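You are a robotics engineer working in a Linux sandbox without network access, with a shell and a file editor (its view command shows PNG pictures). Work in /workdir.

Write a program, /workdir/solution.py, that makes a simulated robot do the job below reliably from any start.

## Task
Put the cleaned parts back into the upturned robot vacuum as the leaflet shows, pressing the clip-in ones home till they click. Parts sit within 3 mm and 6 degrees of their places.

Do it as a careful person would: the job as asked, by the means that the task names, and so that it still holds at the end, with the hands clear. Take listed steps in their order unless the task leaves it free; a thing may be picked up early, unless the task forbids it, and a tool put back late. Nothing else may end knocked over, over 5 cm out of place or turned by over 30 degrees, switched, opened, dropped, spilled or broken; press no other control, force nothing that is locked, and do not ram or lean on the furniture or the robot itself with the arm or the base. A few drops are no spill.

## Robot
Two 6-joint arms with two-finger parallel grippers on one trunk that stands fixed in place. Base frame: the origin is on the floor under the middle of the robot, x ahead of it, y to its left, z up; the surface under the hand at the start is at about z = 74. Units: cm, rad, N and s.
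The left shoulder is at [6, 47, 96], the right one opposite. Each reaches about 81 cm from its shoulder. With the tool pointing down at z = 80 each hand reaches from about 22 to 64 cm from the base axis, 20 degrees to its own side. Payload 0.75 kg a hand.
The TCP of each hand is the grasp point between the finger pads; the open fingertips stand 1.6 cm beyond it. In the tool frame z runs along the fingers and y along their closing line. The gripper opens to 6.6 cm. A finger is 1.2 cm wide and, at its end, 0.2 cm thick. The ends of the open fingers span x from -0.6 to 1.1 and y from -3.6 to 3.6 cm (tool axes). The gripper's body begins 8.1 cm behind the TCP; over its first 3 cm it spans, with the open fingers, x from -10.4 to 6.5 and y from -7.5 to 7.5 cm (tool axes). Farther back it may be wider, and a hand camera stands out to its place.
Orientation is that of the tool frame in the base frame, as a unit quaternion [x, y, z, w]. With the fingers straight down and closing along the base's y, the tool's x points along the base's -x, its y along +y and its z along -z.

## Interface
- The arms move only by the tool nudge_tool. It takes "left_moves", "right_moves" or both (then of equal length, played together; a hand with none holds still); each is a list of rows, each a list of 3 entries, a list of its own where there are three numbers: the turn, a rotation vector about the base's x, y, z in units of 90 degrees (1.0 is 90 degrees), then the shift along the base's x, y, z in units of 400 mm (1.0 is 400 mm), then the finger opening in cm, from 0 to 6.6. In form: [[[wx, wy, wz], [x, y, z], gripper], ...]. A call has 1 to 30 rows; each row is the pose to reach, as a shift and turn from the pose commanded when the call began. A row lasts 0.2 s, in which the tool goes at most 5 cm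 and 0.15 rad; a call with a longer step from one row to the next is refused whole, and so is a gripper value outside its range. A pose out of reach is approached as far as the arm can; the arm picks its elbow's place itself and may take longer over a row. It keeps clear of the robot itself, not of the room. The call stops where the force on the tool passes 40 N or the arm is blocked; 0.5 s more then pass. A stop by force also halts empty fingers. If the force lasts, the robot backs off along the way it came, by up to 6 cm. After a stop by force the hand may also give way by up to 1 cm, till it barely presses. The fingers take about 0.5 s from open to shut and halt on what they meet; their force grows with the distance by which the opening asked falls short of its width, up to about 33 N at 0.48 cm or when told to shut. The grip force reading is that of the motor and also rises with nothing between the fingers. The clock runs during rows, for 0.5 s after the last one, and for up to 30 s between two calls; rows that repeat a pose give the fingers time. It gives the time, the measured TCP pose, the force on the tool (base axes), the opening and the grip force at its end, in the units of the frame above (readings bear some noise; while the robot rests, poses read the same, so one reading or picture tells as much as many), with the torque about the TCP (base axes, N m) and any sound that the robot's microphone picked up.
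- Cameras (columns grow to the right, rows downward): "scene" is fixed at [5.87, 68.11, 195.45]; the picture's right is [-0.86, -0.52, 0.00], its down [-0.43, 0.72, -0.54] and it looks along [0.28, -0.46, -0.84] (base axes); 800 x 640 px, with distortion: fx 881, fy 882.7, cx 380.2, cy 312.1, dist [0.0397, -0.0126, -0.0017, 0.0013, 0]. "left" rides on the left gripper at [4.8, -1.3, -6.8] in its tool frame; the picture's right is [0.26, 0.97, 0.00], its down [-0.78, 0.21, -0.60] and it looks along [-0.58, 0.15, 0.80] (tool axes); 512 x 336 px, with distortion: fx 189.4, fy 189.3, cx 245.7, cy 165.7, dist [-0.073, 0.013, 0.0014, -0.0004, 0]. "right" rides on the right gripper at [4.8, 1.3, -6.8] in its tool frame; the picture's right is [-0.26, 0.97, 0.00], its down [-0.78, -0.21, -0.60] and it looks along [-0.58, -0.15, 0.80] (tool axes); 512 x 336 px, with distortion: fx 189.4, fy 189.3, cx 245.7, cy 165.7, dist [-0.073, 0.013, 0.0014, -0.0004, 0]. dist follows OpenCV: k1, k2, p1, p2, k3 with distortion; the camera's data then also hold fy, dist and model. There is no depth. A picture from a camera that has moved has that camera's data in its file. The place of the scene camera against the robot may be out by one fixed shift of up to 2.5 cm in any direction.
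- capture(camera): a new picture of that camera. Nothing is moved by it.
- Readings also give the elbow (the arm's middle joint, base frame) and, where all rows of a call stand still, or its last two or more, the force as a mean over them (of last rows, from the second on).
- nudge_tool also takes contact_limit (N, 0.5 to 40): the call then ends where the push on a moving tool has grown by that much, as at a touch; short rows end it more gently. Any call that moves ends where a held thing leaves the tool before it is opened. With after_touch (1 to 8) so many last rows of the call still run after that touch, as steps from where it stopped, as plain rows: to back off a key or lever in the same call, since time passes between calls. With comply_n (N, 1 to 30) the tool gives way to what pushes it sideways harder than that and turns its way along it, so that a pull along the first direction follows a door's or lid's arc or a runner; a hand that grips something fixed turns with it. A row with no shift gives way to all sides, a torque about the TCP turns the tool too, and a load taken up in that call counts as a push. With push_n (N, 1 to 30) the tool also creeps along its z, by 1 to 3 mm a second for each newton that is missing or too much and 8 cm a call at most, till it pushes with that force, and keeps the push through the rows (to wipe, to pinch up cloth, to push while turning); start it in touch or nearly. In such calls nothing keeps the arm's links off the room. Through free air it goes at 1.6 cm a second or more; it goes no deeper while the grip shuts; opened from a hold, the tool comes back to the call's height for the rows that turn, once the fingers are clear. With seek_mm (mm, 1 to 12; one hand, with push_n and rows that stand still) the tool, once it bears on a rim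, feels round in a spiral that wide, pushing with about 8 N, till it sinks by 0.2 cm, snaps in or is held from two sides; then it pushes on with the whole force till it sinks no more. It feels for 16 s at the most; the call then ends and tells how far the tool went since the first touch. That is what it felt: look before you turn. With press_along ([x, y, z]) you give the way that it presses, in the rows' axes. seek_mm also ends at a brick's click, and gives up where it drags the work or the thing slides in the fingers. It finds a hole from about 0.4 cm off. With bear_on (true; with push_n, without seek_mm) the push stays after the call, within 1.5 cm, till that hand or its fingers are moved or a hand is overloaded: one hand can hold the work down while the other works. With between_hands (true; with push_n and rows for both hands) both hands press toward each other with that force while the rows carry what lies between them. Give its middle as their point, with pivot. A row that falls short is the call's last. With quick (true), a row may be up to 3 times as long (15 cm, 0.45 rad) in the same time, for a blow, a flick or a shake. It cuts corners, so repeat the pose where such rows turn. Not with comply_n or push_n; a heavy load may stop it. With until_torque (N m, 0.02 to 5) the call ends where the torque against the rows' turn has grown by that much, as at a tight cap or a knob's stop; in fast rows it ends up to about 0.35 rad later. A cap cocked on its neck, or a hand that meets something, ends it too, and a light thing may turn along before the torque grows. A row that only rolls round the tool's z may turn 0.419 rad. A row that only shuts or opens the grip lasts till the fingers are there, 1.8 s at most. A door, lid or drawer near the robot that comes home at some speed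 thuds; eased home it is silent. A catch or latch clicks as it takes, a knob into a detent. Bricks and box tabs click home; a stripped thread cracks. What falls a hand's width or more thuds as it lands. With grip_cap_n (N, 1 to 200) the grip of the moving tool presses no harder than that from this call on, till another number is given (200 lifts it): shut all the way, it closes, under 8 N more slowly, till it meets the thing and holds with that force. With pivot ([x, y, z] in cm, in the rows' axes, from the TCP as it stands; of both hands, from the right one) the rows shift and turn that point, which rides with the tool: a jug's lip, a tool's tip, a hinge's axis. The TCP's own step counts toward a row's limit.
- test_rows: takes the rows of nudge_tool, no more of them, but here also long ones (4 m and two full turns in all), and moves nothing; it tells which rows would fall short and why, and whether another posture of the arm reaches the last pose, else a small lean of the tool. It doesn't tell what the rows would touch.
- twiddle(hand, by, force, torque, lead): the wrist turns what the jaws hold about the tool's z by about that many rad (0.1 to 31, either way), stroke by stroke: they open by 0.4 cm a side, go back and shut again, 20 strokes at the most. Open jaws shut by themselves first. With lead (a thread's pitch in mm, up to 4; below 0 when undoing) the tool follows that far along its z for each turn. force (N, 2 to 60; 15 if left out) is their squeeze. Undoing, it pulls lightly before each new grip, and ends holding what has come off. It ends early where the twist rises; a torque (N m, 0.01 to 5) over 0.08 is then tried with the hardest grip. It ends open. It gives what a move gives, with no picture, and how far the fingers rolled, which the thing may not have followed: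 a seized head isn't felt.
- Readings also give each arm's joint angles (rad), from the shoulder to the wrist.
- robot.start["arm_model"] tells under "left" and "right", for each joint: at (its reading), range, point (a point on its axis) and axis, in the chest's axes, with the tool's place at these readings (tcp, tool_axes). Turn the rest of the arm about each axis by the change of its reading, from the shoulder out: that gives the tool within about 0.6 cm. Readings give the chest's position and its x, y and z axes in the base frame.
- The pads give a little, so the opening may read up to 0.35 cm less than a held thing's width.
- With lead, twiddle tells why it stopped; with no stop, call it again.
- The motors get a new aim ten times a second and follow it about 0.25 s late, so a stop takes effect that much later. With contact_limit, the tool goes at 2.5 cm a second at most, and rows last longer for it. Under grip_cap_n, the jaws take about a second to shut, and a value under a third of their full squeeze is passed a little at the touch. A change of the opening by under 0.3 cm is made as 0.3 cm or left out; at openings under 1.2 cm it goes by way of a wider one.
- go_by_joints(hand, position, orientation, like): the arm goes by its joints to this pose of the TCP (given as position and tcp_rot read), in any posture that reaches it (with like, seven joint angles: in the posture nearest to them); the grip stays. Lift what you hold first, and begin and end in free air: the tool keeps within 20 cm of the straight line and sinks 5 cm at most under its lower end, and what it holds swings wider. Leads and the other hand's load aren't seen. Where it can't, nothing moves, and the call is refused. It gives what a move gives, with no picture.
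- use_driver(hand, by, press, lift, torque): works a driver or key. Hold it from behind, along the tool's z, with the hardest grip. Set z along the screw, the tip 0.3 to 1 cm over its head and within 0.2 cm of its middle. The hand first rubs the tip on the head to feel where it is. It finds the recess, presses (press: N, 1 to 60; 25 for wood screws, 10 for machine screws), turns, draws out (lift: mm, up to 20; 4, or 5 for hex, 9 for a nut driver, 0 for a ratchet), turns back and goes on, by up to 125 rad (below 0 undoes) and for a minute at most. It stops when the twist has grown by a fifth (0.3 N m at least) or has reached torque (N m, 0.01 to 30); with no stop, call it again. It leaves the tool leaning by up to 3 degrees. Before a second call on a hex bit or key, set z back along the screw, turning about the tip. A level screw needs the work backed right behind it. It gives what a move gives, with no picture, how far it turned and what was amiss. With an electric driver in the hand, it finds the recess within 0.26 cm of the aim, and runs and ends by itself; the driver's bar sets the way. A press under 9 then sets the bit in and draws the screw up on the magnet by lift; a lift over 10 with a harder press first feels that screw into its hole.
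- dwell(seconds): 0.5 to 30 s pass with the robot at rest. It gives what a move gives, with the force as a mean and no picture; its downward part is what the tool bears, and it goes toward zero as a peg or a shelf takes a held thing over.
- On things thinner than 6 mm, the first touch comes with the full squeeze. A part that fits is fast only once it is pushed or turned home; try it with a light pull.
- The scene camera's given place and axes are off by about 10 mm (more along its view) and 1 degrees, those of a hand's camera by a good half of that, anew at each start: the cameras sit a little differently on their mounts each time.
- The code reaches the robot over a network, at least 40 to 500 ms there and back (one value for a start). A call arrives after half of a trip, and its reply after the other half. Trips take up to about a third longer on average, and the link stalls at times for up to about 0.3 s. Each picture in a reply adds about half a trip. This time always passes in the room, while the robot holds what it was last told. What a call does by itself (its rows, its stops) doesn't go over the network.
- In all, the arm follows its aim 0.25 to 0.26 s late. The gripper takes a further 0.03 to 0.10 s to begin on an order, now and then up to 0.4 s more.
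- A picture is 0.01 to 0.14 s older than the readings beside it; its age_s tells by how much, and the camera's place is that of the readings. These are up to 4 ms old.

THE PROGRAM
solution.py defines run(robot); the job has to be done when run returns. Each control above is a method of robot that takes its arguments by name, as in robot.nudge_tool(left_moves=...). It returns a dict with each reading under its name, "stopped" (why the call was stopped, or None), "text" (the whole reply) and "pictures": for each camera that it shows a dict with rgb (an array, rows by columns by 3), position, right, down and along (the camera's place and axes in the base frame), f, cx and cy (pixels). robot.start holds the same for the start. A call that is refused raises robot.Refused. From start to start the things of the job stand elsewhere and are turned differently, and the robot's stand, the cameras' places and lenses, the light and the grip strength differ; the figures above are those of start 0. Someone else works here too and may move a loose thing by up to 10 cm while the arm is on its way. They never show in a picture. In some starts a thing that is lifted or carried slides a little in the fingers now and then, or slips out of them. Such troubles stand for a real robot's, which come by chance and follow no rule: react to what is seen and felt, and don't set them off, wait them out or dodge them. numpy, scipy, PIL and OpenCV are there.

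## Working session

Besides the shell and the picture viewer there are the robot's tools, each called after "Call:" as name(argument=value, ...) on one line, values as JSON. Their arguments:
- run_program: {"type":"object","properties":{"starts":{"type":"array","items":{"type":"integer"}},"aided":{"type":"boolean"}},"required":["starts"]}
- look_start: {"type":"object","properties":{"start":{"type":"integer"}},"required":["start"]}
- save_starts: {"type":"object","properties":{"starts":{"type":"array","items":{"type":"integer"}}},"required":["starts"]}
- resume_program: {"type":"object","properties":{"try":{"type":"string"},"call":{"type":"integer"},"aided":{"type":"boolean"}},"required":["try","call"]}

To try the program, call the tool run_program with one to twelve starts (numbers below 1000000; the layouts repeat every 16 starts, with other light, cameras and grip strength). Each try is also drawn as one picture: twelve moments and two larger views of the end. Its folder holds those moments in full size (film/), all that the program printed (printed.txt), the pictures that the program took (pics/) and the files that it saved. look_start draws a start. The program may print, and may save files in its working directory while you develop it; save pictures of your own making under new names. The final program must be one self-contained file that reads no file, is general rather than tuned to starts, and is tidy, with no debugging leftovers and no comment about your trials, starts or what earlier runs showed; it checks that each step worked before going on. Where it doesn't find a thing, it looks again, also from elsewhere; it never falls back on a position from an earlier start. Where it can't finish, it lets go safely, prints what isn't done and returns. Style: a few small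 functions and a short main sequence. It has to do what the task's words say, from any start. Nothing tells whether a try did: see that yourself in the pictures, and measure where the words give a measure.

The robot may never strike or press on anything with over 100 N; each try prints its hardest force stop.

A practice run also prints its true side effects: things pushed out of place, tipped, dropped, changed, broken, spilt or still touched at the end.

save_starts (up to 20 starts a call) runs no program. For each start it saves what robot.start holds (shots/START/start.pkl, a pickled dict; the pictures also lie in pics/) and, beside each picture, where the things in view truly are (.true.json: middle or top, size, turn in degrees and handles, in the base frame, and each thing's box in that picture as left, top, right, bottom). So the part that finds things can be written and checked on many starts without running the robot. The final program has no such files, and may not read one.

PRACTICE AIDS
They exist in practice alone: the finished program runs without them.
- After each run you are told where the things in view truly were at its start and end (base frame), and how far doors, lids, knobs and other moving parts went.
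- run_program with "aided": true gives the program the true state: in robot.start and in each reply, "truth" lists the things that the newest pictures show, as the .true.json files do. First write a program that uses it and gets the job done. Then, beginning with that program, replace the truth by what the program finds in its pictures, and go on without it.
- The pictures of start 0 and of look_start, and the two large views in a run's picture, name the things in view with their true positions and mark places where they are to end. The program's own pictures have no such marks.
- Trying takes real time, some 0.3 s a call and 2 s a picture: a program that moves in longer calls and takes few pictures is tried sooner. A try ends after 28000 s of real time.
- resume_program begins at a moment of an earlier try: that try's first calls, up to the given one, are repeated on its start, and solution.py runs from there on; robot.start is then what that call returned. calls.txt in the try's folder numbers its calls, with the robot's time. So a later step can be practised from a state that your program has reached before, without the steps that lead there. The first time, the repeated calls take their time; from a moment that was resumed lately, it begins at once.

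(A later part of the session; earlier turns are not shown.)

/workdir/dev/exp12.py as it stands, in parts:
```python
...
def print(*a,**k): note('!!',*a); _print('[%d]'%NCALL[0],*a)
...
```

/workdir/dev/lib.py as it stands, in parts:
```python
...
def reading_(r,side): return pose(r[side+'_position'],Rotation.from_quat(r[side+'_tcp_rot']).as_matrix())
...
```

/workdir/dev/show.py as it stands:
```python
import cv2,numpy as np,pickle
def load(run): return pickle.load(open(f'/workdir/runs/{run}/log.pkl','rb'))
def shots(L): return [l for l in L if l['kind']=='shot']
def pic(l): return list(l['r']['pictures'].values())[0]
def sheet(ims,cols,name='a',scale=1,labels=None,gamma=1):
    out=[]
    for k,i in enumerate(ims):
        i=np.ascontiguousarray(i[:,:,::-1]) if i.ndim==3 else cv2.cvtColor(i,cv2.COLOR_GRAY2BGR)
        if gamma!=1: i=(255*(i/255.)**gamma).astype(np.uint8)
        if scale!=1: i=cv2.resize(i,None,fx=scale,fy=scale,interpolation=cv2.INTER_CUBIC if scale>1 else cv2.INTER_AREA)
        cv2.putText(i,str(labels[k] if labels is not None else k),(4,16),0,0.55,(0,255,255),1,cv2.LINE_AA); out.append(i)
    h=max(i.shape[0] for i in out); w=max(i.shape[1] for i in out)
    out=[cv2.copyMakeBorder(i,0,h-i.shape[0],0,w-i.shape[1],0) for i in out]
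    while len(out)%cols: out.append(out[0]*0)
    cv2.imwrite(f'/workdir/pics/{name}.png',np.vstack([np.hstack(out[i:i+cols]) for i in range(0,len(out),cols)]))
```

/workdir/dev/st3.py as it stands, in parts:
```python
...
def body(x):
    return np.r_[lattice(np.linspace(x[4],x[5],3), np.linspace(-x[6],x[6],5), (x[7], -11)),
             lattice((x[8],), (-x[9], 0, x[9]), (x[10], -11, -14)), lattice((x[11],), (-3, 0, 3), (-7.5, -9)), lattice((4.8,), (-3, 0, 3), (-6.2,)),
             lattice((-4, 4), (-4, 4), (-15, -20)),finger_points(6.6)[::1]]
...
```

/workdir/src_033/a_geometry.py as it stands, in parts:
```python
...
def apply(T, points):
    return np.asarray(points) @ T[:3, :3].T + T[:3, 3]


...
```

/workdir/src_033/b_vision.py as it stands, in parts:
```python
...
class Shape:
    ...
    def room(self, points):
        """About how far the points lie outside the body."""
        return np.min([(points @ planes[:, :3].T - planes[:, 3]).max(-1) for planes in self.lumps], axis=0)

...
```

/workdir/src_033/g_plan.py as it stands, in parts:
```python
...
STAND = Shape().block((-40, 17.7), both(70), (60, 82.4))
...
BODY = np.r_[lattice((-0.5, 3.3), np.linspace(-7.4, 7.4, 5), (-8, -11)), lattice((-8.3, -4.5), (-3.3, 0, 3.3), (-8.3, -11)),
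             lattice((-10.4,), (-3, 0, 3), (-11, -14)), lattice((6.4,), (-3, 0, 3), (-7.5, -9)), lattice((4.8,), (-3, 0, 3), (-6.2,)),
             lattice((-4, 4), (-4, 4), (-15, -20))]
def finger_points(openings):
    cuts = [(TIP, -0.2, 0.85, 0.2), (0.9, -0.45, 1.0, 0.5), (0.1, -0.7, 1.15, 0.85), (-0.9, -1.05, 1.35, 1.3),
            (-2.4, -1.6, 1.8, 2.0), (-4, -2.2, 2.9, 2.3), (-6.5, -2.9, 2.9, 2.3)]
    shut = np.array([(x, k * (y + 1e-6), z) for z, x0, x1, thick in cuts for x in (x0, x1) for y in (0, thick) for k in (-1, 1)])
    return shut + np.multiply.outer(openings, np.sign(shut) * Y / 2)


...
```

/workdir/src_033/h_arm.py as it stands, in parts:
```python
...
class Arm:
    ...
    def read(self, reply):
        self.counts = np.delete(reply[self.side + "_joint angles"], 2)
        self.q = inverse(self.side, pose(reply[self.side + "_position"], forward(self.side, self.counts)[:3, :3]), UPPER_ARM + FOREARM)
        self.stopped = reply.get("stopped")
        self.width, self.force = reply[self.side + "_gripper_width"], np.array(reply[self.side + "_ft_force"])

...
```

```bash
cd /workdir; grep -n -i "body\|reach" runs/033_start166/calls.txt | head -20; head -30 runs/033_start166/calls.txt | cut -c1-200; cat dev/lib.py
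```

```text
1 1.2 s nudge_tool
2 1.2 s capture
3 2.6 s nudge_tool
4 2.7 s capture
5 4.1 s nudge_tool
6 4.1 s capture
7 6.9 s nudge_tool
8 8.1 s nudge_tool
9 8.2 s capture
10 9.6 s nudge_tool
11 9.6 s capture
12 11.0 s nudge_tool
13 11.1 s capture
14 15.7 s nudge_tool
15 20.3 s nudge_tool
16 21.1 s nudge_tool
17 21.1 s capture
18 23.1 s nudge_tool
19 23.1 s capture
20 27.0 s nudge_tool
21 27.1 s capture
22 31.0 s nudge_tool
23 31.0 s capture
24 35.3 s nudge_tool
25 35.4 s capture
26 40.2 s nudge_tool
27 40.9 s nudge_tool
28 41.0 s capture
29 44.9 s nudge_tool
30 45.0 s capture
"""dev: load the source modules into one namespace, plus log helpers"""
import glob,pickle,sys,os,time
for _f in sorted(glob.glob('/workdir/src/[a-z]_*.py')): exec(compile(open(_f).read(),_f,'exec'))
from show import *
from scipy.spatial.transform import Rotation
np.set_printoptions(precision=3,suppress=True,linewidth=200)
def reading_(r,side): return pose(r[side+'_position'],Rotation.from_quat(r[side+'_tcp_rot']).as_matrix())
def drawfit(p,shape,place,img=None,s=1,others=(),gamma=0.65):
    if img is None: img=cv2.resize((255*np.clip(p.rgb*0.75,0,1)**gamma).astype(np.uint8),None,fx=s,fy=s,interpolation=cv2.INTER_CUBIC)
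    T,o=p.seen_from_camera(place,others); f=p.probe(shape,T,o,2)
    if f is None: return img
    w=nearest_edges(f,np.zeros(len(f['px'])),1.0)[1]
    for x,w,sh in zip(f['px'],w,f['share']):
        q=((x+0.5)*s-0.5).round().astype(int); cv2.circle(img,(int(q[0]),int(q[1])),0 if s<2.5 else 1,(0,255,0) if w>0.25*sh else (255,0,0),-1)
    return img
def cropfit(p,shape,place,size=250,others=(),half=None):
    T=inv(p.place)@place; px=p.project(apply(T,shape.rows[:,:3])); px=px[p.inside(px,-30)]
    if len(px)==0: return np.zeros((size,size,3),np.uint8)
    c=(px.min(0)+px.max(0))/2; h=half or np.ptp(px,axis=0).max()*0.6+5; s=size/(2*h)
    M=np.array([[s,0,size/2-s*c[0]],[0,s,size/2-s*c[1]]]); img=cv2.warpAffine((255*np.clip(p.rgb*0.75,0,1)**0.65).astype(np.uint8),M,(size,size),flags=cv2.INTER_CUBIC)
    T,o=p.seen_from_camera(place,others); f=p.probe(shape,T,o,2)
    if f is None: return img
    w=nearest_edges(f,np.zeros(len(f['px'])),1.0)[1]
    for x,w,sh in zip(f['px'],w,f['share']):
        q=(M@np.r_[x,1]).round().astype(int); cv2.circle(img,(int(q[0]),int(q[1])),1,(0,255,0) if w>0.25*sh else (255,0,0),-1)
    return img
KN={'battery pack':BATTERY,'battery cover':COVER,'roller guard':GUARD,'dust cassette':CASSETTE,'foam filter':FOAM,'pleated filter':PLEATED,'cassette lid':LID,'side brush':BRUSH,'swivel caster':CASTER,'drive wheel unit':WHEEL}
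def logpic(l):
    d=dict(l['r']['pic']); d['rgb']=cv2.imdecode(np.frombuffer(d['png'],np.uint8),1)
    p=Picture(d,l['white'],l['place']); p.blocks=[(finger_lumps(l['w']),l['tool'],0.1)]; p.n=l['n']; p.raw=d['rgb']; p.tool=l['tool']; p.truth=l['r'].get('truth',[]); return p
def logpics(run,a=0,b=10**9): return [logpic(l) for l in load(run) if l['call']=='capture' and 'place' in l and a<=l['n']<=b]
class FakeArm:
    def __init__(s,side): s.side=side
_B=Bench
def Bench(arms,deck):
    b=_B(arms); b.deck=b.home=deck; return b
def bench_at(L,n):
    s=[x['bench'] for x in L if 'bench' in x and x['n']<=n][-1]; b=Bench([FakeArm('left'),FakeArm('right')],s['deck']); b.bounds=s.get('bounds')
    for p,(nm,T,seated) in zip(b.parts,s['parts']): p.place,p.seated=T,seated
    for a in b.arms.values(): a.parked=False
    return b
KINDS={k.name:k for k in globals().copy().values() if isinstance(k,Kind)}
def overlay(run,ns,cols=2,s=1.5,name='a',L=None,draw=True):
    L=L or load(run); ims=[]; lab=[]
    for l in L:
        if l['n'] in ns and l['call']=='capture' and 'place' in l:
            p=logpic(l); img=drawfit(p,Shape().ring(pose(),.01,0,0,MARK,ANY),pose((0,0,-999)),s=s); fits=l.get('fits',[]) if draw else []
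            for nm,T in fits:
                oth=[(KINDS[n].shape,U,0.1) for n,U in fits if n!='deck'] if nm=='deck' else []
                img=drawfit(p,DECK if nm=='deck' else KINDS[nm].shape,T,img,s=s,others=oth)
            ims.append(img); lab.append(l['n'])
    sheet(ims,cols,name,labels=lab)
def moves(run,a,b,L=None):
    L=L or load(run); prev=None
    for l in L:
        if not a-1<=l['n']<=b or l['call']!='nudge_tool' or 'tool' not in l: continue
        s=l['side']; r=l['r']; tip=apply(l['tool'],TIP*Z); mv=np.array(l['args'][s+'_moves'][-1][1])*40; c=np.delete(r[s+'_joint angles'],2)
        if prev is not None: print(l['n'],len(l['args'][s+'_moves']),'cmd',mv.round(2),'mv',(tip-prev[0]).round(2),'tip',tip.round(2),'dq',np.degrees(c-prev[1]).round(1),'F',r[s+'_ft_force'])
        prev=tip,c
```

```bash
cd /workdir/dev; cat show.py | head -40; cat hooks.py; cat ../src/c_robot_model.py; grep -l "robot's body" ../runs/*/trace.txt | while read f; do echo $f $(grep -c "robot's body" $f); done
```

```text
import cv2,numpy as np,pickle
def load(run): return pickle.load(open(f'/workdir/runs/{run}/log.pkl','rb'))
def shots(L): return [l for l in L if l['kind']=='shot']
def pic(l): return list(l['r']['pictures'].values())[0]
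def sheet(ims,cols,name='a',scale=1,labels=None,gamma=1):
    out=[]
    for k,i in enumerate(ims):
        i=np.ascontiguousarray(i[:,:,::-1]) if i.ndim==3 else cv2.cvtColor(i,cv2.COLOR_GRAY2BGR)
        if gamma!=1: i=(255*(i/255.)**gamma).astype(np.uint8)
        if scale!=1: i=cv2.resize(i,None,fx=scale,fy=scale,interpolation=cv2.INTER_CUBIC if scale>1 else cv2.INTER_AREA)
        cv2.putText(i,str(labels[k] if labels is not None else k),(4,16),0,0.55,(0,255,255),1,cv2.LINE_AA); out.append(i)
    h=max(i.shape[0] for i in out); w=max(i.shape[1] for i in out)
    out=[cv2.copyMakeBorder(i,0,h-i.shape[0],0,w-i.shape[1],0) for i in out]
    while len(out)%cols: out.append(out[0]*0)
    cv2.imwrite(f'/workdir/pics/{name}.png',np.vstack([np.hstack(out[i:i+cols]) for i in range(0,len(out),cols)]))


# ======== dev hooks
import pickle, time
np.set_printoptions(precision=2, suppress=True, linewidth=200)
LOG = []
NCALL = [0]
def note(*a):
    _print('[%d]' % NCALL[0], *a, file=TRACE, flush=True)
TRACE = open('trace.txt', 'w'); _print = print
def print(*a, **k): note('!!', *a)
class Spy:
    def __init__(s, robot): s._r = robot
    def __getattr__(s, k):
        v = getattr(s._r, k)
        if k in ('start', 'Refused') or not callable(v): return v
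        def call(**kw):
            r = v(**kw); NCALL[0] += 1
            keep = {a: b for a, b in r.items() if a not in ('pictures',)}
            if k == 'capture':
                d = dict(list(r['pictures'].values())[0]); d['png'] = cv2.imencode('.png', np.asarray(d.pop('rgb')))[1].tobytes(); keep['pic'] = d
            LOG.append(dict(n=NCALL[0], call=k, args=kw, r=keep)); return r
        return call
_look = Arm.look
def look(self):
    p = _look(self); LOG[-1].update(side=self.side, place=p.place.copy(), tool=self.tool, w=self.width, white=np.percentile(self.whites[:25], 65, axis=0)); p.n = NCALL[0]; return p
Arm.look = look
_send = Arm.send
def send(self, path, **o):
    ok = _send(self, path, **o); LOG[-1].update(side=self.side, q=self.q.copy(), tool=self.tool, slack=self.slack.copy()); return ok
Arm.send = send
def save(): pickle.dump(LOG, open('log.pkl', 'wb'))


# ---------------------------------------------------------------- the robot's build

SHOULDER = {"left": np.array([6.0, 47.0, 96.0]), "right": np.array([6.0, -47.0, 96.0])}
MIRROR = {"left": -1, "right": 1}
UPPER_ARM, FOREARM, HAND, BEND = 30.58, 30.0, 19.97, 0.196
TIP = 1.6                       # the fingertips stand this far beyond the TCP
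WIDE = 6.6
DOWN = pose(turn=np.diag([-1.0, 1.0, -1.0]))


def about(axis, angle):
    """Rotation matrices about y (1) or z (2) for an array of angles."""
    R, i, j = np.zeros(np.shape(angle) + (3, 3)), (axis + 1) % 3, (axis + 2) % 3
    R[..., axis, axis], R[..., i, i], R[..., j, j] = 1, np.cos(angle), np.cos(angle)
    R[..., j, i], R[..., i, j] = np.sin(angle), -np.sin(angle)
    return R


def links(side, q):
    """Elbow, wrist and tool pose for joint angles (one set or many)."""
    s, (waist, shoulder, elbow, roll, wrist, turn) = MIRROR[side], np.moveaxis(q, -1, 0)
    base = about(2, s * waist)
    forearm = base @ about(1, shoulder + elbow)
    knee = SHOULDER[side] + UPPER_ARM * (base @ about(1, shoulder + BEND))[..., 2]
    centre = knee + FOREARM * forearm[..., 2]
    T = np.zeros(np.shape(waist) + (4, 4))
    T[..., :3, :3] = forearm @ about(2, s * roll) @ about(1, wrist) @ about(2, s * turn)
    T[..., :3, 3], T[..., 3, 3] = centre + HAND * T[..., :3, 2], 1
    return knee, centre, T


def forward(side, q):
    return links(side, q)[2]


def inverse(side, T, reach=60.0):
    """Joint angles for tool poses (one or many), elbow up and wrist bent down. What is too far is drawn in."""
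    w = T[..., :3, 3] - HAND * T[..., :3, 2] - SHOULDER[side]
    far = np.clip(np.linalg.norm(w, axis=-1), 5, reach)
    waist, slope = np.arctan2(w[..., 1], w[..., 0]), np.arctan2(np.hypot(w[..., 0], w[..., 1]), w[..., 2])
    upper = slope - np.arccos(np.clip((UPPER_ARM ** 2 + far ** 2 - FOREARM ** 2) / (2 * UPPER_ARM * far), -1, 1))
    lower = slope + np.arccos(np.clip((FOREARM ** 2 + far ** 2 - UPPER_ARM ** 2) / (2 * FOREARM * far), -1, 1))
    M, s = np.swapaxes(about(2, waist) @ about(1, lower), -1, -2) @ T[..., :3, :3], MIRROR[side]
    return np.stack([s * waist, upper - BEND, lower - upper + BEND, s * np.arctan2(M[..., 1, 2], M[..., 0, 2]),
                     np.arccos(np.clip(M[..., 2, 2], -1, 1)), s * np.arctan2(M[..., 2, 1], -M[..., 2, 0])], -1)


def jacobian(side, q):
    """Shift and turn of the tool, in the base's axes, for each radian of each joint."""
    here, moved = forward(side, q), forward(side, q + 1e-5 * np.eye(6))
    return np.array([np.r_[(T - here)[:3, 3], untwist(T @ inv(here))[3:]] for T in moved]).T * 1e5


def nominal_mount(side):
    s = MIRROR[side]
    u, _, v = np.linalg.svd(np.array([[-0.26 * s, 0.97, 0], [-0.78, -0.21 * s, -0.6], [-0.58, -0.15 * s, 0.8]]).T)
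    return pose([4.8, 1.3 * s, -6.8], u @ v)


def finger_edges(opening):
    """The edges of the fingertips, by which a hand camera learns where it sits."""
    shape, h = Shape(0.2), opening / 2
    for k in (-1, 1):
        a, b, c, d = np.array([(-0.16, h, TIP), (0.82, h, TIP), (-0.16, h + 0.19, TIP), (0.82, h + 0.19, TIP)]) * [1, k, 1]
        A, B, C, D = np.array([(-1.57, h + 0.38, -2.4), (1.62, h + 0.38, -2.4),
                               (-0.7, h + 1.26, -0.9), (1.32, h + 1.26, -0.9)]) * [1, k, 1]
        outer, near, far = unit(np.cross([d - c, B - b, A - a], [D - c, D - b, C - a]))
        inner, outer, near, far = -k * Y, outer * np.sign(outer[1] * k), near * np.sign(near[0]), -far * np.sign(far[0])
        for u, v, n1, n2, kind in [(a, b, inner, Z, ROUND), (a, A, inner, far, ROUND), (d, D, outer, near, ROUND),
                                   (b, B, inner, near, SOLID), (c, C, outer, far, ROUND)]:
            shape.line(u, v, n1, n2, 0, kind, BLACK)
        tip = np.array([a, b, c, d])
        shape.hull(np.r_[tip, tip + 1.8 * (np.array([A, B, C, D]) - tip)], 0.06)
    return shape


def finger_lumps(opening):
    """What the fingers hide from the hand camera."""
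    shape = Shape()
    blade = [(-0.25, 0, TIP), (0.77, 0, TIP), (-0.25, 0.2, TIP), (0.77, 0.2, TIP),
             (-2.9, 0.4, -6), (2.2, 0.6, -6), (1.75, 2.2, -3), (-1.95, 2.2, -3), (-1.65, 0.35, -2.4)]
    root = [(1.75, 0.4, -1.9), (1.75, 2.2, -1.9), (2.35, 0.4, -3.5), (2.95, 2.3, -3.5), (2.35, 0.4, -7),
            (2.95, 2.3, -7), (-2.25, 0.4, -7), (-2.25, 2.3, -7), (-2.25, 2.2, -2)]
    for k in (-1, 1):
        for points in (blade, root):
            shape.hull((np.array(points) + [0, opening / 2, 0]) * [1, k, 1])
    return shape
../runs/016_start3/trace.txt 86
../runs/016_start6/trace.txt 139
../runs/017_start10/trace.txt 1
../runs/020_start102/trace.txt 16
../runs/024_start10/trace.txt 1
../runs/025_start10/trace.txt 1
../runs/030_start147/trace.txt 10
../runs/030_start150/trace.txt 7
../runs/031_start154/trace.txt 31
../runs/031_start155/trace.txt 1
../runs/032_start10/trace.txt 1
../runs/032_start154/trace.txt 1
../runs/033_start166/trace.txt 79
../runs/033_start170/trace.txt 1
../runs/033_start179/trace.txt 7
../runs/033_start182/trace.txt 7
../runs/033_start186/trace.txt 1
```

```bash
cd /workdir/dev; cat > /tmp/body1.py <<'E'
from lib import *
import re
rows=[]
for f in sorted(glob.glob('/workdir/runs/0[123]*/log.pkl')):
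    run=f.split('/')[-2]
    if int(run[:3])<16: continue
    tr=open(f.replace('log.pkl','trace.txt')).read()
    if int(run.split('start')[1])%16 not in (3,6,10,11) : continue
    try: L=load(run)
    except Exception as e: continue
    for l in L:
        if l['call']!='nudge_tool' or 'side' not in l: continue
        s=l['side']; r=l['r']; T=reading_(r,s); w=r[s+'_gripper_width']
        msg=[v for k,v in r.items() if 'reach' in k]
        ref=bool(msg) and "robot's body" in msg[0]
        fr=STAND.room(apply(T,finger_points(w))).min(); br=STAND.room(apply(T,BODY)).min()
        if ref or min(fr,br)<3: rows.append((run,l['n'],s,T,w,l['args'][s+'_moves'][-1][2],ref,msg[0] if msg else '',l.get('tool')))
    del L
pickle.dump(rows,open('/tmp/body.pkl','wb'))
print(len(rows),sum(r[6] for r in rows))
E
PYTHONPATH=.:$PYTHONPATH python3 /tmp/body1.py
cat > /tmp/body2.py <<'E'
from lib import *
rows=pickle.load(open('/tmp/body.pkl','rb'))
last=None
for run,n,s,T,w,o,ref,msg,tool in rows:
    if not ref: continue
    P=apply(T,finger_points(w)); fr=STAND.room(P); B=apply(T,BODY); br=STAND.room(B)
    key=(run,int(T[2,3]*2),int(T[0,3]*2),int(T[2,0]*10))
    if key==last: continue
    last=key
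    print(run,n,s,'tcp',T[:3,3].round(1),'z',T[:3,2].round(2),'y',T[:3,1].round(2),'w%.1f'%w,'fr %.2f'%fr.min(),P[fr.argmin()].round(1),finger_points(w)[fr.argmin()].round(1),'br %.2f'%br.min(),B[br.argmin()].round(1),BODY[br.argmin()].round(1),msg[msg.find('short'):][:16])
E
PYTHONPATH=.:$PYTHONPATH python3 /tmp/body2.py
```

```text
1488 390
016_start3 315 right tcp [ 22.9 -34.   82. ] z [ 0.   -0.21 -0.98] y [ 1.    0.09 -0.02] w6.5 fr 0.48 [ 18.2 -32.9  82.7] [ 1.4 -4.6 -0.9] br 4.70 [ 22.4 -28.   87.1] [ 4.8  0.  -6.2] short by 0.4 cm 
016_start3 324 right tcp [ 23.2 -39.2  81.5] z [ 0.03 -0.43 -0.9 ] y [-1.   -0.09  0.01] w4.4 fr 1.08 [ 18.8 -37.1  83. ] [-1.6  4.2 -2.4] br 3.01 [ 18.9 -28.5  85.4] [-8.3  3.3 -8.3] short by 0.4 cm 
016_start3 336 right tcp [ 23.4 -39.9  77.8] z [ 0.04 -0.43 -0.9 ] y [-1.  -0.1  0. ] w4.4 fr 0.73 [ 18.4 -35.   82.5] [-2.9  4.5 -6.5] br 1.35 [ 19.  -26.1  83.3] [-10.4   3.  -11. ] short by 0.7 cm 
016_start3 348 right tcp [ 22.8 -34.2  81.6] z [ 0.   -0.21 -0.98] y [ 1.    0.1  -0.02] w4.4 fr 1.25 [ 18.4 -32.3  83.6] [ 1.8 -4.2 -2.4] br 4.30 [ 19.3 -28.5  86.7] [ 4.8 -3.  -6.2] short by 0.5 cm 
016_start3 362 right tcp [ 23.  -34.2  77.1] z [ 0.   -0.21 -0.98] y [ 1.    0.09 -0.02] w4.4 fr 0.51 [ 18.2 -30.9  80.5] [ 2.9 -4.5 -4. ] br 1.66 [ 19.4 -26.6  83.1] [ 6.4 -3.  -7.5] short by 0.4 cm 
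016_start3 891 right tcp [22.   7.4 79.1] z [-0.14  0.11 -0.98] y [-0.66 -0.76  0.01] w4.9 fr 0.56 [18.3  4.8 81.8] [-1.6  4.4 -2.4] br 4.08 [20.8 -1.2 86.5] [ 3.3  7.4 -8. ] short by 0.3 cm 
016_start3 894 right tcp [22.   7.4 79.1] z [-0.15  0.11 -0.98] y [-0.66 -0.76  0.02] w4.9 fr 0.53 [18.2  4.8 81.8] [-1.6  4.4 -2.4] br 4.07 [20.7 -1.2 86.5] [ 3.3  7.4 -8. ] short by 0.4 cm 
016_start3 913 right tcp [21.7  7.1 79.2] z [ 0.08  0.02 -1.  ] y [ 0.31 -0.95  0.  ] w4.9 fr 0.60 [17.9 10.8 83. ] [-2.2 -4.7 -4. ] br 4.39 [12.2  7.5 86.8] [-8.3 -3.3 -8.3] short by 0.5 cm 
016_start3 1309 left tcp [34.1 -4.4 88.7] z [ 0.94 -0.02 -0.33] y [-0.02 -1.   -0.01] w4.8 fr 9.24 [26.9 -9.  88. ] [-2.9  4.7 -6.5] br 0.98 [17.4 -7.  83.4] [-10.4   3.  -14. ] short by 0.5 cm 
016_start3 1332 left tcp [34.  -4.6 88.6] z [ 0.94 -0.02 -0.33] y [-0.03 -1.   -0.  ] w4.8 fr 9.08 [26.8 -9.2 88. ] [-2.9  4.7 -6.5] br 0.99 [17.3 -7.2 83.4] [-10.4   3.  -14. ] short by 0.7 cm 
016_start3 1590 left tcp [33.3 -4.6 86.8] z [ 0.81 -0.   -0.59] y [-0.02 -1.   -0.02] w4.8 fr 8.52 [26.2 -9.2 88.2] [-2.9  4.7 -6.5] br 2.39 [18.2 -7.3 84.8] [-10.4   3.  -11. ] short by 0.4 cm 
016_start6 109 left tcp [23.9 40.8 77.4] z [ 0.04  0.37 -0.93] y [ 0.99 -0.12 -0.01] w5.6 fr 0.57 [18.3 36.3 82.4] [-2.9 -5.1 -6.5] br 1.63 [19.3 27.5 83.8] [-10.4  -3.  -11. ] short by 0.4 cm 
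016_start6 130 left tcp [23.7 40.1 77.2] z [ 0.03  0.28 -0.96] y [-0.99  0.11  0.01] w5.6 fr 0.50 [18.2 36.1 82.6] [ 2.9  5.1 -6.5] br 1.58 [15.8 35.6 84. ] [ 3.3  7.4 -8. ] short by 0.3 cm 
016_start6 145 left tcp [23.7 42.6 80.8] z [-0.08 -0.43 -0.9 ] y [-0.99  0.12  0.03] w5.6 fr 1.46 [19.  42.6 83.9] [ 1.8  4.8 -2.4] br 1.61 [16.7 44.  89.6] [ 3.3  7.4 -8. ] short by 0.3 cm 
016_start6 158 left tcp [23.8 43.  80.4] z [-0.07 -0.43 -0.9 ] y [-0.99  0.12  0.02] w5.6 fr 1.28 [19.  43.  83.5] [ 1.8  4.8 -2.4] br 1.50 [16.6 44.3 89.2] [ 3.3  7.4 -8. ] short by 0.6 cm 
016_start6 229 left tcp [23.8 42.7 79. ] z [-0.07 -0.43 -0.9 ] y [-0.99  0.12  0.02] w5.6 fr 1.34 [19.  42.7 82. ] [ 1.8  4.8 -2.4] br 1.62 [16.7 44.  87.8] [ 3.3  7.4 -8. ] short by 0.8 cm 
016_start6 233 left tcp [23.8 42.7 78.4] z [-0.07 -0.43 -0.9 ] y [-0.99  0.12  0.02] w5.6 fr 1.07 [18.8 42.4 83.4] [ 2.9  5.1 -4. ] br 1.63 [16.7 44.1 87.2] [ 3.3  7.4 -8. ] short by 0.8 cm 
016_start6 235 left tcp [23.9 42.7 78. ] z [-0.07 -0.43 -0.9 ] y [-0.99  0.12  0.02] w5.6 fr 1.10 [18.8 42.4 82.9] [ 2.9  5.1 -4. ] br 1.64 [16.8 44.1 86.8] [ 3.3  7.4 -8. ] short by 0.7 cm 
016_start6 262 left tcp [23.9 40.7 77.5] z [ 0.04  0.37 -0.93] y [ 0.99 -0.12 -0.01] w5.6 fr 0.61 [18.3 36.3 82.5] [-2.9 -5.1 -6.5] br 1.66 [19.4 27.5 83.9] [-10.4  -3.  -11. ] short by 0.3 cm 
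016_start6 275 left tcp [23.8 43.2 79.8] z [-0.06 -0.35 -0.94] y [ 0.99 -0.13 -0.02] w5.6 fr 1.32 [19.  43.2 82.7] [-1.6 -4.8 -2.4] br 1.80 [16.9 46.5 87.6] [-0.5 -7.4 -8. ] short by 0.3 cm 
016_start6 287 left tcp [23.6 43.6 80.4] z [-0.07 -0.34 -0.94] y [ 0.99 -0.12 -0.03] w5.6 fr 1.14 [18.8 43.5 83.4] [-1.6 -4.8 -2.4] br 1.63 [16.8 46.8 88.3] [-0.5 -7.4 -8. ] short by 0.3 cm 
016_start6 296 left tcp [23.7 43.1 79.2] z [-0.08 -0.34 -0.94] y [ 0.99 -0.12 -0.04] w5.6 fr 1.29 [19.  43.  82.2] [-1.6 -4.8 -2.4] br 1.82 [17.  46.3 87.1] [-0.5 -7.4 -8. ] short by 0.9 cm 
016_start6 302 left tcp [23.7 43.1 79. ] z [-0.08 -0.34 -0.94] y [ 0.99 -0.12 -0.04] w5.6 fr 1.25 [18.8 43.  83.6] [-2.2 -5.1 -4. ] br 1.83 [17.  46.2 86.9] [-0.5 -7.4 -8. ] short by 0.4 cm 
016_start6 324 left tcp [23.9 40.  77. ] z [ 0.01  0.29 -0.96] y [-0.99  0.11  0.03] w5.6 fr 0.72 [18.4 35.9 82.5] [ 2.9  5.1 -6.5] br 1.44 [16.1 35.4 83.8] [ 3.3  7.4 -8. ] short by 0.6 cm 
016_start6 500 right tcp [ 23.2 -26.4  77. ] z [-0.09 -0.32 -0.94] y [-0.99  0.13  0.05] w4.3 fr 1.15 [ 18.9 -27.3  82. ] [ 2.9  4.5 -4. ] br 2.35 [ 16.7 -22.4  84.8] [-0.5  7.4 -8. ] short by 0.3 cm 
016_start6 537 right tcp [ 22.2 -17.8  81.5] z [-0.15 -0.32 -0.93] y [-0.96  0.26  0.06] w4.4 fr 0.96 [ 18.7 -17.9  83.1] [ 1.4  3.5 -0.9] br 4.38 [22.1 -6.7 86.6] [-8.3  3.3 -8.3] short by 0.8 cm 
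016_start6 551 right tcp [ 22.7 -17.5  77. ] z [-0.14 -0.31 -0.94] y [-0.97  0.25  0.06] w4.4 fr 0.56 [ 18.3 -17.8  82. ] [ 2.9  4.5 -4. ] br 2.20 [ 19.6 -19.2  84.6] [ 4.8  3.  -6.2] short by 0.4 cm 
016_start6 557 right tcp [ 23.2 -15.   81.2] z [ 0.03  0.18 -0.98] y [-0.96  0.26  0.02] w4.4 fr 0.92 [ 18.6 -16.   83.3] [ 1.8  4.2 -2.4] br 4.07 [ 21.8 -20.6  86.4] [ 4.8  0.  -6.2] short by 0.7 cm 
017_start10 889 left tcp [21.5 11.  84.2] z [ 0.03 -0.   -1.  ] y [0.92 0.4  0.03] w0.0 fr 2.58 [20.3 11.8 84. ] [ 1.2 -0.9  0.1] br 7.82 [16.6 14.3 90.2] [ 4.8 -3.  -6.2] short by 1.9 cm 
020_start102 109 left tcp [23.9 40.8 77.5] z [ 0.04  0.36 -0.93] y [ 0.99 -0.12 -0.01] w5.6 fr 0.60 [18.3 36.4 82.5] [-2.9 -5.1 -6.5] br 1.64 [19.3 27.6 83.9] [-10.4  -3.  -11. ] short by 0.8 cm 
020_start102 122 left tcp [24.  42.2 79.7] z [ 0.01  0.2  -0.98] y [-0.99  0.11  0.01] w5.6 fr 0.86 [18.6 39.2 83.1] [ 2.9  5.1 -4. ] br 2.57 [16.6 42.  87.7] [-0.5  7.4 -8. ] short by 0.4 cm 
020_start102 123 left tcp [23.7 42.5 80.3] z [-0.01  0.2  -0.98] y [-0.99  0.11  0.03] w5.6 fr 1.06 [18.8 40.8 82.4] [ 1.8  4.8 -2.4] br 2.31 [16.5 42.2 88.4] [-0.5  7.4 -8. ] short by 0.9 cm 
020_start102 125 left tcp [23.7 42.3 79.7] z [-0.01  0.2  -0.98] y [-0.99  0.11  0.03] w5.6 fr 0.82 [18.4 39.2 83.2] [ 2.9  5.1 -4. ] br 2.45 [16.5 42.  87.9] [-0.5  7.4 -8. ] short by 0.5 cm 
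020_start102 126 left tcp [23.9 42.3 80.2] z [ 0.01  0.2  -0.98] y [-0.99  0.11  0.02] w5.6 fr 1.22 [18.9 40.6 82.3] [ 1.8  4.8 -2.4] br 2.46 [16.5 42.1 88.3] [-0.5  7.4 -8. ] short by 0.8 cm 
020_start102 131 left tcp [23.8 42.2 79.6] z [-0.    0.2  -0.98] y [-0.99  0.12  0.02] w5.6 fr 0.70 [18.4 39.2 83.1] [ 2.9  5.1 -4. ] br 2.51 [16.5 41.9 87.8] [-0.5  7.4 -8. ] short by 0.4 cm 
020_start102 132 left tcp [23.8 42.4 80.2] z [-0.    0.2  -0.98] y [-0.99  0.1   0.02] w5.6 fr 1.18 [18.9 40.6 82.2] [ 1.8  4.8 -2.4] br 2.50 [16.5 42.  88.2] [-0.5  7.4 -8. ] short by 0.8 cm 
020_start102 134 left tcp [23.8 42.5 80.4] z [ 0.    0.2  -0.98] y [-0.99  0.12  0.02] w5.6 fr 1.17 [18.9 40.8 82.5] [ 1.8  4.8 -2.4] br 2.37 [16.5 42.2 88.5] [-0.5  7.4 -8. ] short by 0.4 cm 
020_start102 307 right tcp [ 22.7 -26.3  81.5] z [-0.02  0.03 -1.  ] y [-0.99  0.12  0.02] w4.3 fr 1.41 [ 19.1 -27.3  82.4] [ 1.4  3.5 -0.9] br 5.18 [ 22.2 -31.3  87.6] [ 4.8  0.  -6.2] short by 0.7 cm 
024_start10 1584 left tcp [21.8 11.3 83.9] z [ 0.03 -0.01 -1.  ] y [0.92 0.4  0.03] w0.0 fr 2.31 [20.  12.  84.7] [ 1.4 -1.3 -0.9] br 7.49 [16.9 14.5 89.9] [ 4.8 -3.  -6.2] short by 1.7 cm 
025_start10 1493 left tcp [21.8 11.2 83.8] z [ 0.04 -0.01 -1.  ] y [0.92 0.4  0.03] w0.0 fr 2.33 [20.  12.  84.6] [ 1.4 -1.3 -0.9] br 7.36 [16.9 14.5 89.8] [ 4.8 -3.  -6.2] short by 1.6 cm 
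030_start147 271 right tcp [ 23.3 -39.5  81.5] z [ 0.02 -0.27 -0.96] y [-1.   -0.09  0.  ] w4.4 fr 1.22 [ 18.9 -37.7  83.4] [-1.6  4.2 -2.4] br 2.45 [ 16.  -41.2  90.1] [ 3.3  7.4 -8. ] short by 0.3 cm 
030_start147 285 right tcp [ 23.5 -40.   77.1] z [ 0.02 -0.27 -0.96] y [-0.99 -0.1   0.01] w4.4 fr 0.92 [ 18.6 -36.   82.6] [-2.9  4.5 -6.5] br 1.54 [ 19.2 -30.2  82.9] [-8.3  3.3 -8.3] short by 0.4 cm 
030_start147 296 right tcp [ 22.9 -34.   81.7] z [ 0.01 -0.2  -0.98] y [ 1.    0.1  -0.01] w4.4 fr 1.33 [ 18.5 -32.2  83.7] [ 1.8 -4.2 -2.4] br 4.43 [ 19.4 -28.4  86.8] [ 4.8 -3.  -6.2] short by 0.7 cm 
030_start147 310 right tcp [ 22.9 -34.2  77.1] z [ 0.02 -0.2  -0.98] y [ 1.    0.09 -0.  ] w4.4 fr 0.41 [ 18.1 -31.1  80.5] [ 2.9 -4.5 -4. ] br 1.52 [ 19.2 -26.8  83.2] [ 6.4 -3.  -7.5] short by 0.3 cm 
030_start150 110 left tcp [23.9 40.8 77.4] z [ 0.03  0.36 -0.93] y [ 0.99 -0.11 -0.01] w5.6 fr 0.65 [18.4 36.4 82.5] [-2.9 -5.1 -6.5] br 1.78 [19.5 27.6 84. ] [-10.4  -3.  -11. ] short by 0.3 cm 
030_start150 124 left tcp [24.  42.  79.6] z [ 0.01  0.19 -0.98] y [-0.99  0.12  0.01] w5.6 fr 0.90 [18.6 39.  83. ] [ 2.9  5.1 -4. ] br 2.68 [16.7 41.8 87.6] [-0.5  7.4 -8. ] short by 0.4 cm 
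030_start150 125 left tcp [23.8 42.5 80.3] z [-0.    0.2  -0.98] y [-0.99  0.11  0.02] w5.6 fr 1.15 [18.9 40.8 82.4] [ 1.8  4.8 -2.4] br 2.39 [16.5 42.2 88.4] [-0.5  7.4 -8. ] short by 0.4 cm 
030_start150 290 right tcp [ 22.7 -26.1  81.4] z [-0.02  0.01 -1.  ] y [-0.99  0.12  0.02] w4.4 fr 1.43 [ 19.1 -27.   82.4] [ 1.4  3.5 -0.9] br 5.18 [ 22.3 -30.9  87.6] [ 4.8  0.  -6.2] short by 0.5 cm 
031_start154 909 left tcp [21.4 11.2 80.8] z [ 0.01  0.01 -1.  ] y [ 0.41 -0.91 -0.01] w0.0 fr 1.36 [19.1 12.3 83.2] [-1.6 -2.  -2.4] br 6.31 [23.8  4.1 88.7] [-0.5  7.4 -8. ] short by 1.0 cm 
031_start154 914 left tcp [21.5 11.4 78.4] z [ 0.04 -0.   -1.  ] y [ 0.39 -0.92  0.02] w0.0 fr 0.68 [18.4 12.7 82.3] [-2.2 -2.3 -4. ] br 3.86 [17.8 18.1 86.3] [-0.5 -7.4 -8. ] short by 0.5 cm 
031_start154 919 left tcp [21.4 11.  77.8] z [ 0.02  0.02 -1.  ] y [ 0.4  -0.92 -0.01] w0.0 fr 0.65 [18.4 12.2 81.7] [-2.2 -2.3 -4. ] br 3.35 [20.7 10.6 85.8] [-0.5  0.  -8. ] short by 0.4 cm 
031_start154 922 left tcp [21.4 11.4 78.6] z [ 0.03 -0.   -1.  ] y [ 0.39 -0.92  0.02] w0.0 fr 0.62 [18.3 12.7 82.5] [-2.2 -2.3 -4. ] br 4.09 [17.7 18.  86.5] [-0.5 -7.4 -8. ] short by 0.4 cm 
031_start154 936 left tcp [21.3 11.  77.7] z [ 0.03  0.02 -1.  ] y [ 0.39 -0.92 -0.01] w0.0 fr 0.57 [18.3 12.2 81.6] [-2.2 -2.3 -4. ] br 3.24 [20.6 10.6 85.6] [-0.5  0.  -8. ] short by 0.6 cm 
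031_start154 941 left tcp [21.4 10.8 77.5] z [ 0.03  0.01 -1.  ] y [ 0.39 -0.92  0.  ] w0.0 fr 0.60 [18.3 12.  81.4] [-2.2 -2.3 -4. ] br 3.03 [17.7 17.4 85.4] [-0.5 -7.4 -8. ] short by 0.3 cm 
031_start154 950 right tcp [22.2 10.6 80.7] z [-0.28  0.52 -0.81] y [-0.92 -0.37  0.08] w6.6 fr 0.23 [17.9  9.2 82.4] [-1.   4.6 -0.9] br 3.40 [18.4  1.1 85.8] [ 3.3  7.4 -8. ] short by 0.7 cm 
031_start154 961 right tcp [22.1 10.7 81.1] z [-0.27  0.52 -0.81] y [-0.93 -0.36  0.08] w6.5 fr 0.32 [18.   9.8 81.7] [-0.7  4.1  0.1] br 3.79 [18.1  1.3 86.2] [ 3.3  7.4 -8. ] short by 1.0 cm 
031_start154 972 right tcp [22.1 10.7 80.8] z [-0.27  0.52 -0.81] y [-0.93 -0.36  0.08] w6.6 fr 0.12 [17.8  9.4 82.5] [-1.   4.6 -0.9] br 3.61 [18.2  1.4 86. ] [ 3.3  7.4 -8. ] short by 0.7 cm 
031_start154 983 right tcp [22.  10.6 81.2] z [-0.27  0.51 -0.82] y [-0.93 -0.36  0.08] w6.6 fr 0.27 [18.   9.7 81.8] [-0.7  4.1  0.1] br 3.88 [21.6  2.6 86.1] [ 3.3  3.7 -8. ] short by 1.2 cm 
031_start154 994 right tcp [21.9 10.6 81.9] z [-0.27  0.51 -0.82] y [-0.93 -0.36  0.08] w6.6 fr 0.14 [17.8  9.7 82.5] [-0.7  4.1  0.1] br 4.32 [22.   2.6 84.4] [ 4.8  3.  -6.2] short by 2.0 cm 
031_start154 1005 right tcp [21.8 10.6 82.3] z [-0.26  0.51 -0.82] y [-0.93 -0.36  0.08] w6.6 fr 0.26 [18.  10.1 82.1] [-0.4  3.8  0.9] br 4.20 [21.9  2.6 84.8] [ 4.8  3.  -6.2] short by 2.3 cm 
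031_start154 1016 right tcp [21.9 10.7 81.5] z [-0.27  0.51 -0.81] y [-0.93 -0.35  0.08] w6.5 fr 0.19 [17.9  9.8 82.1] [-0.7  4.1  0.1] br 4.01 [21.4  2.7 86.4] [ 3.3  3.7 -8. ] short by 1.5 cm 
031_start154 1027 right tcp [21.8 10.7 81.8] z [-0.27  0.51 -0.82] y [-0.93 -0.36  0.08] w6.6 fr 0.10 [17.8  9.8 82.5] [-0.7  4.1  0.1] br 4.23 [21.9  2.7 84.4] [ 4.8  3.  -6.2] short by 1.7 cm 
031_start155 284 right tcp [ 23.2 -29.8  81. ] z [ 0.02 -0.08 -1.  ] y [0.99 0.11 0.01] w4.4 fr 1.12 [ 18.8 -28.2  83.2] [ 1.8 -4.2 -2.4] br 4.41 [ 19.6 -24.8  86.8] [ 4.8 -3.  -6.2] short by 0.6 cm 
032_start10 155 left tcp [21.8 11.4 83.1] z [-0.03  0.14 -0.99] y [ 0.99 -0.1  -0.04] w0.0 fr 2.70 [20.4 10.4 83.9] [-1.  -1.3 -0.9] br 7.48 [22.5 15.3 89.9] [ 4.8  0.  -6.2] short by 1.1 cm 
032_start154 153 left tcp [21.8 11.4 83.3] z [-0.02  0.15 -0.99] y [ 0.99 -0.11 -0.04] w0.0 fr 2.72 [20.4 10.4 84.1] [-1.  -1.3 -0.9] br 7.69 [22.5 15.2 90.1] [ 4.8  0.  -6.2] short by 1.1 cm 
033_start166 109 left tcp [24.2 40.5 77.4] z [ 0.03  0.37 -0.93] y [ 0.99 -0.11 -0.01] w5.6 fr 0.97 [18.7 36.  82.4] [-2.9 -5.1 -6.5] br 2.09 [19.8 27.2 83.8] [-10.4  -3.  -11. ] short by 1.0 cm 
033_start166 122 left tcp [24.  42.3 79.9] z [ 0.01  0.19 -0.98] y [-0.99  0.11  0.01] w5.6 fr 0.95 [18.6 39.2 83.4] [ 2.9  5.1 -4. ] br 2.53 [16.6 42.  87.9] [-0.5  7.4 -8. ] short by 0.5 cm 
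033_start166 123 left tcp [23.8 42.5 80.4] z [ 0.    0.19 -0.98] y [-0.99  0.11  0.02] w5.6 fr 1.13 [18.8 40.8 82.5] [ 1.8  4.8 -2.4] br 2.30 [16.5 42.3 88.5] [-0.5  7.4 -8. ] short by 0.4 cm 
033_start166 153 left tcp [24.  40.8 77.5] z [ 0.04  0.36 -0.93] y [ 0.99 -0.11 -0.  ] w5.6 fr 0.64 [18.3 36.4 82.5] [-2.9 -5.1 -6.5] br 1.74 [19.4 27.6 84. ] [-10.4  -3.  -11. ] short by 0.3 cm 
033_start166 166 left tcp [24.  42.2 79.9] z [ 0.01  0.19 -0.98] y [-0.99  0.11  0.01] w5.6 fr 0.92 [18.5 39.2 83.3] [ 2.9  5.1 -4. ] br 2.51 [16.6 42.  87.9] [-0.5  7.4 -8. ] short by 0.4 cm 
033_start166 167 left tcp [23.8 42.4 80.3] z [ 0.    0.19 -0.98] y [-0.99  0.11  0.02] w5.6 fr 1.17 [18.9 40.7 82.4] [ 1.8  4.8 -2.4] br 2.37 [16.5 42.2 88.4] [-0.5  7.4 -8. ] short by 0.9 cm 
033_start166 173 left tcp [23.9 42.5 80.5] z [ 0.01  0.19 -0.98] y [-0.99  0.11  0.01] w5.6 fr 1.19 [18.9 40.8 82.6] [ 1.8  4.8 -2.4] br 2.31 [16.5 42.3 88.6] [-0.5  7.4 -8. ] short by 0.5 cm 
033_start166 175 left tcp [23.8 42.6 80.4] z [ 0.    0.19 -0.98] y [-0.99  0.1   0.02] w5.6 fr 1.16 [18.9 40.9 82.5] [ 1.8  4.8 -2.4] br 2.28 [16.5 42.3 88.5] [-0.5  7.4 -8. ] short by 0.4 cm 
033_start166 216 left tcp [24.  40.8 77.6] z [ 0.04  0.37 -0.93] y [ 0.99 -0.11  0.  ] w5.6 fr 0.60 [18.3 36.3 82.6] [-2.9 -5.1 -6.5] br 1.72 [19.4 27.4 84. ] [-10.4  -3.  -11. ] short by 0.4 cm 
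033_start166 228 left tcp [23.8 42.4 80.2] z [ 0.01  0.19 -0.98] y [-0.99  0.1   0.01] w5.6 fr 1.16 [18.9 40.7 82.3] [ 1.8  4.8 -2.4] br 2.37 [16.5 42.1 88.2] [-0.5  7.4 -8. ] short by 0.4 cm 
033_start166 260 left tcp [23.9 40.8 77.5] z [ 0.04  0.36 -0.93] y [ 0.99 -0.12 -0.  ] w5.6 fr 0.53 [18.2 36.4 82.5] [-2.9 -5.1 -6.5] br 1.64 [19.3 30.6 82.3] [-8.3 -3.3 -8.3] short by 0.7 cm 
033_start166 263 left tcp [23.9 40.9 77.5] z [ 0.04  0.36 -0.93] y [ 0.99 -0.12 -0.  ] w5.6 fr 0.51 [18.2 36.5 82.5] [-2.9 -5.1 -6.5] br 1.62 [19.3 30.6 82.3] [-8.3 -3.3 -8.3] short by 0.3 cm 
033_start166 273 left tcp [24.  42.3 80. ] z [ 0.    0.19 -0.98] y [-0.99  0.11  0.02] w5.6 fr 1.08 [18.6 39.2 83.5] [ 2.9  5.1 -4. ] br 2.55 [16.7 42.1 88.1] [-0.5  7.4 -8. ] short by 0.4 cm 
033_start170 894 left tcp [21.9 11.4 83.7] z [-0.03  0.14 -0.99] y [ 0.99 -0.12 -0.05] w0.0 fr 2.85 [20.5 10.4 84.5] [-1.  -1.3 -0.9] br 7.98 [25.7 14.9 90.4] [ 4.8  3.  -6.2] short by 1.6 cm 
033_start179 284 right tcp [ 23.4 -40.1  77.1] z [ 0.02 -0.27 -0.96] y [-1.  -0.1  0. ] w4.4 fr 0.86 [ 18.6 -36.   82.6] [-2.9  4.5 -6.5] br 1.51 [ 19.2 -30.3  82.9] [-8.3  3.3 -8.3] short by 0.3 cm 
033_start179 295 right tcp [ 23.4 -34.7  81.1] z [ 0.01 -0.18 -0.98] y [ 1.    0.1  -0.01] w4.4 fr 1.29 [ 19.  -32.9  83.2] [ 1.8 -4.2 -2.4] br 3.97 [ 19.9 -29.2  86.4] [ 4.8 -3.  -6.2] short by 0.5 cm 
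033_start179 308 right tcp [ 23.  -34.1  77.1] z [ 0.01 -0.18 -0.98] y [ 0.99  0.1  -0.01] w4.4 fr 0.49 [ 18.2 -31.   80.6] [ 2.9 -4.5 -4. ] br 1.60 [ 19.3 -26.8  83.4] [ 6.4 -3.  -7.5] short by 0.3 cm 
033_start182 110 left tcp [24.1 40.7 77.5] z [ 0.04  0.37 -0.93] y [ 0.99 -0.12 -0.  ] w5.6 fr 0.78 [18.5 36.3 82.5] [-2.9 -5.1 -6.5] br 1.87 [19.6 27.4 83.9] [-10.4  -3.  -11. ] short by 0.4 cm 
033_start182 123 left tcp [24.  42.3 79.9] z [ 0.01  0.2  -0.98] y [-0.99  0.11  0.01] w5.6 fr 0.91 [18.5 39.2 83.3] [ 2.9  5.1 -4. ] br 2.55 [16.6 42.  87.9] [-0.5  7.4 -8. ] short by 0.4 cm 
033_start182 124 left tcp [23.9 42.5 80.5] z [ 0.01  0.2  -0.98] y [-0.99  0.11  0.02] w5.6 fr 1.18 [18.9 40.8 82.6] [ 1.8  4.8 -2.4] br 2.37 [16.5 42.2 88.6] [-0.5  7.4 -8. ] short by 0.4 cm 
033_start186 1024 left tcp [21.8 11.4 83.2] z [-0.03  0.14 -0.99] y [ 0.99 -0.11 -0.05] w0.0 fr 2.73 [20.4 10.4 84. ] [-1.  -1.3 -0.9] br 7.54 [22.6 15.3 89.9] [ 4.8  0.  -6.2] short by 1.0 cm 
```

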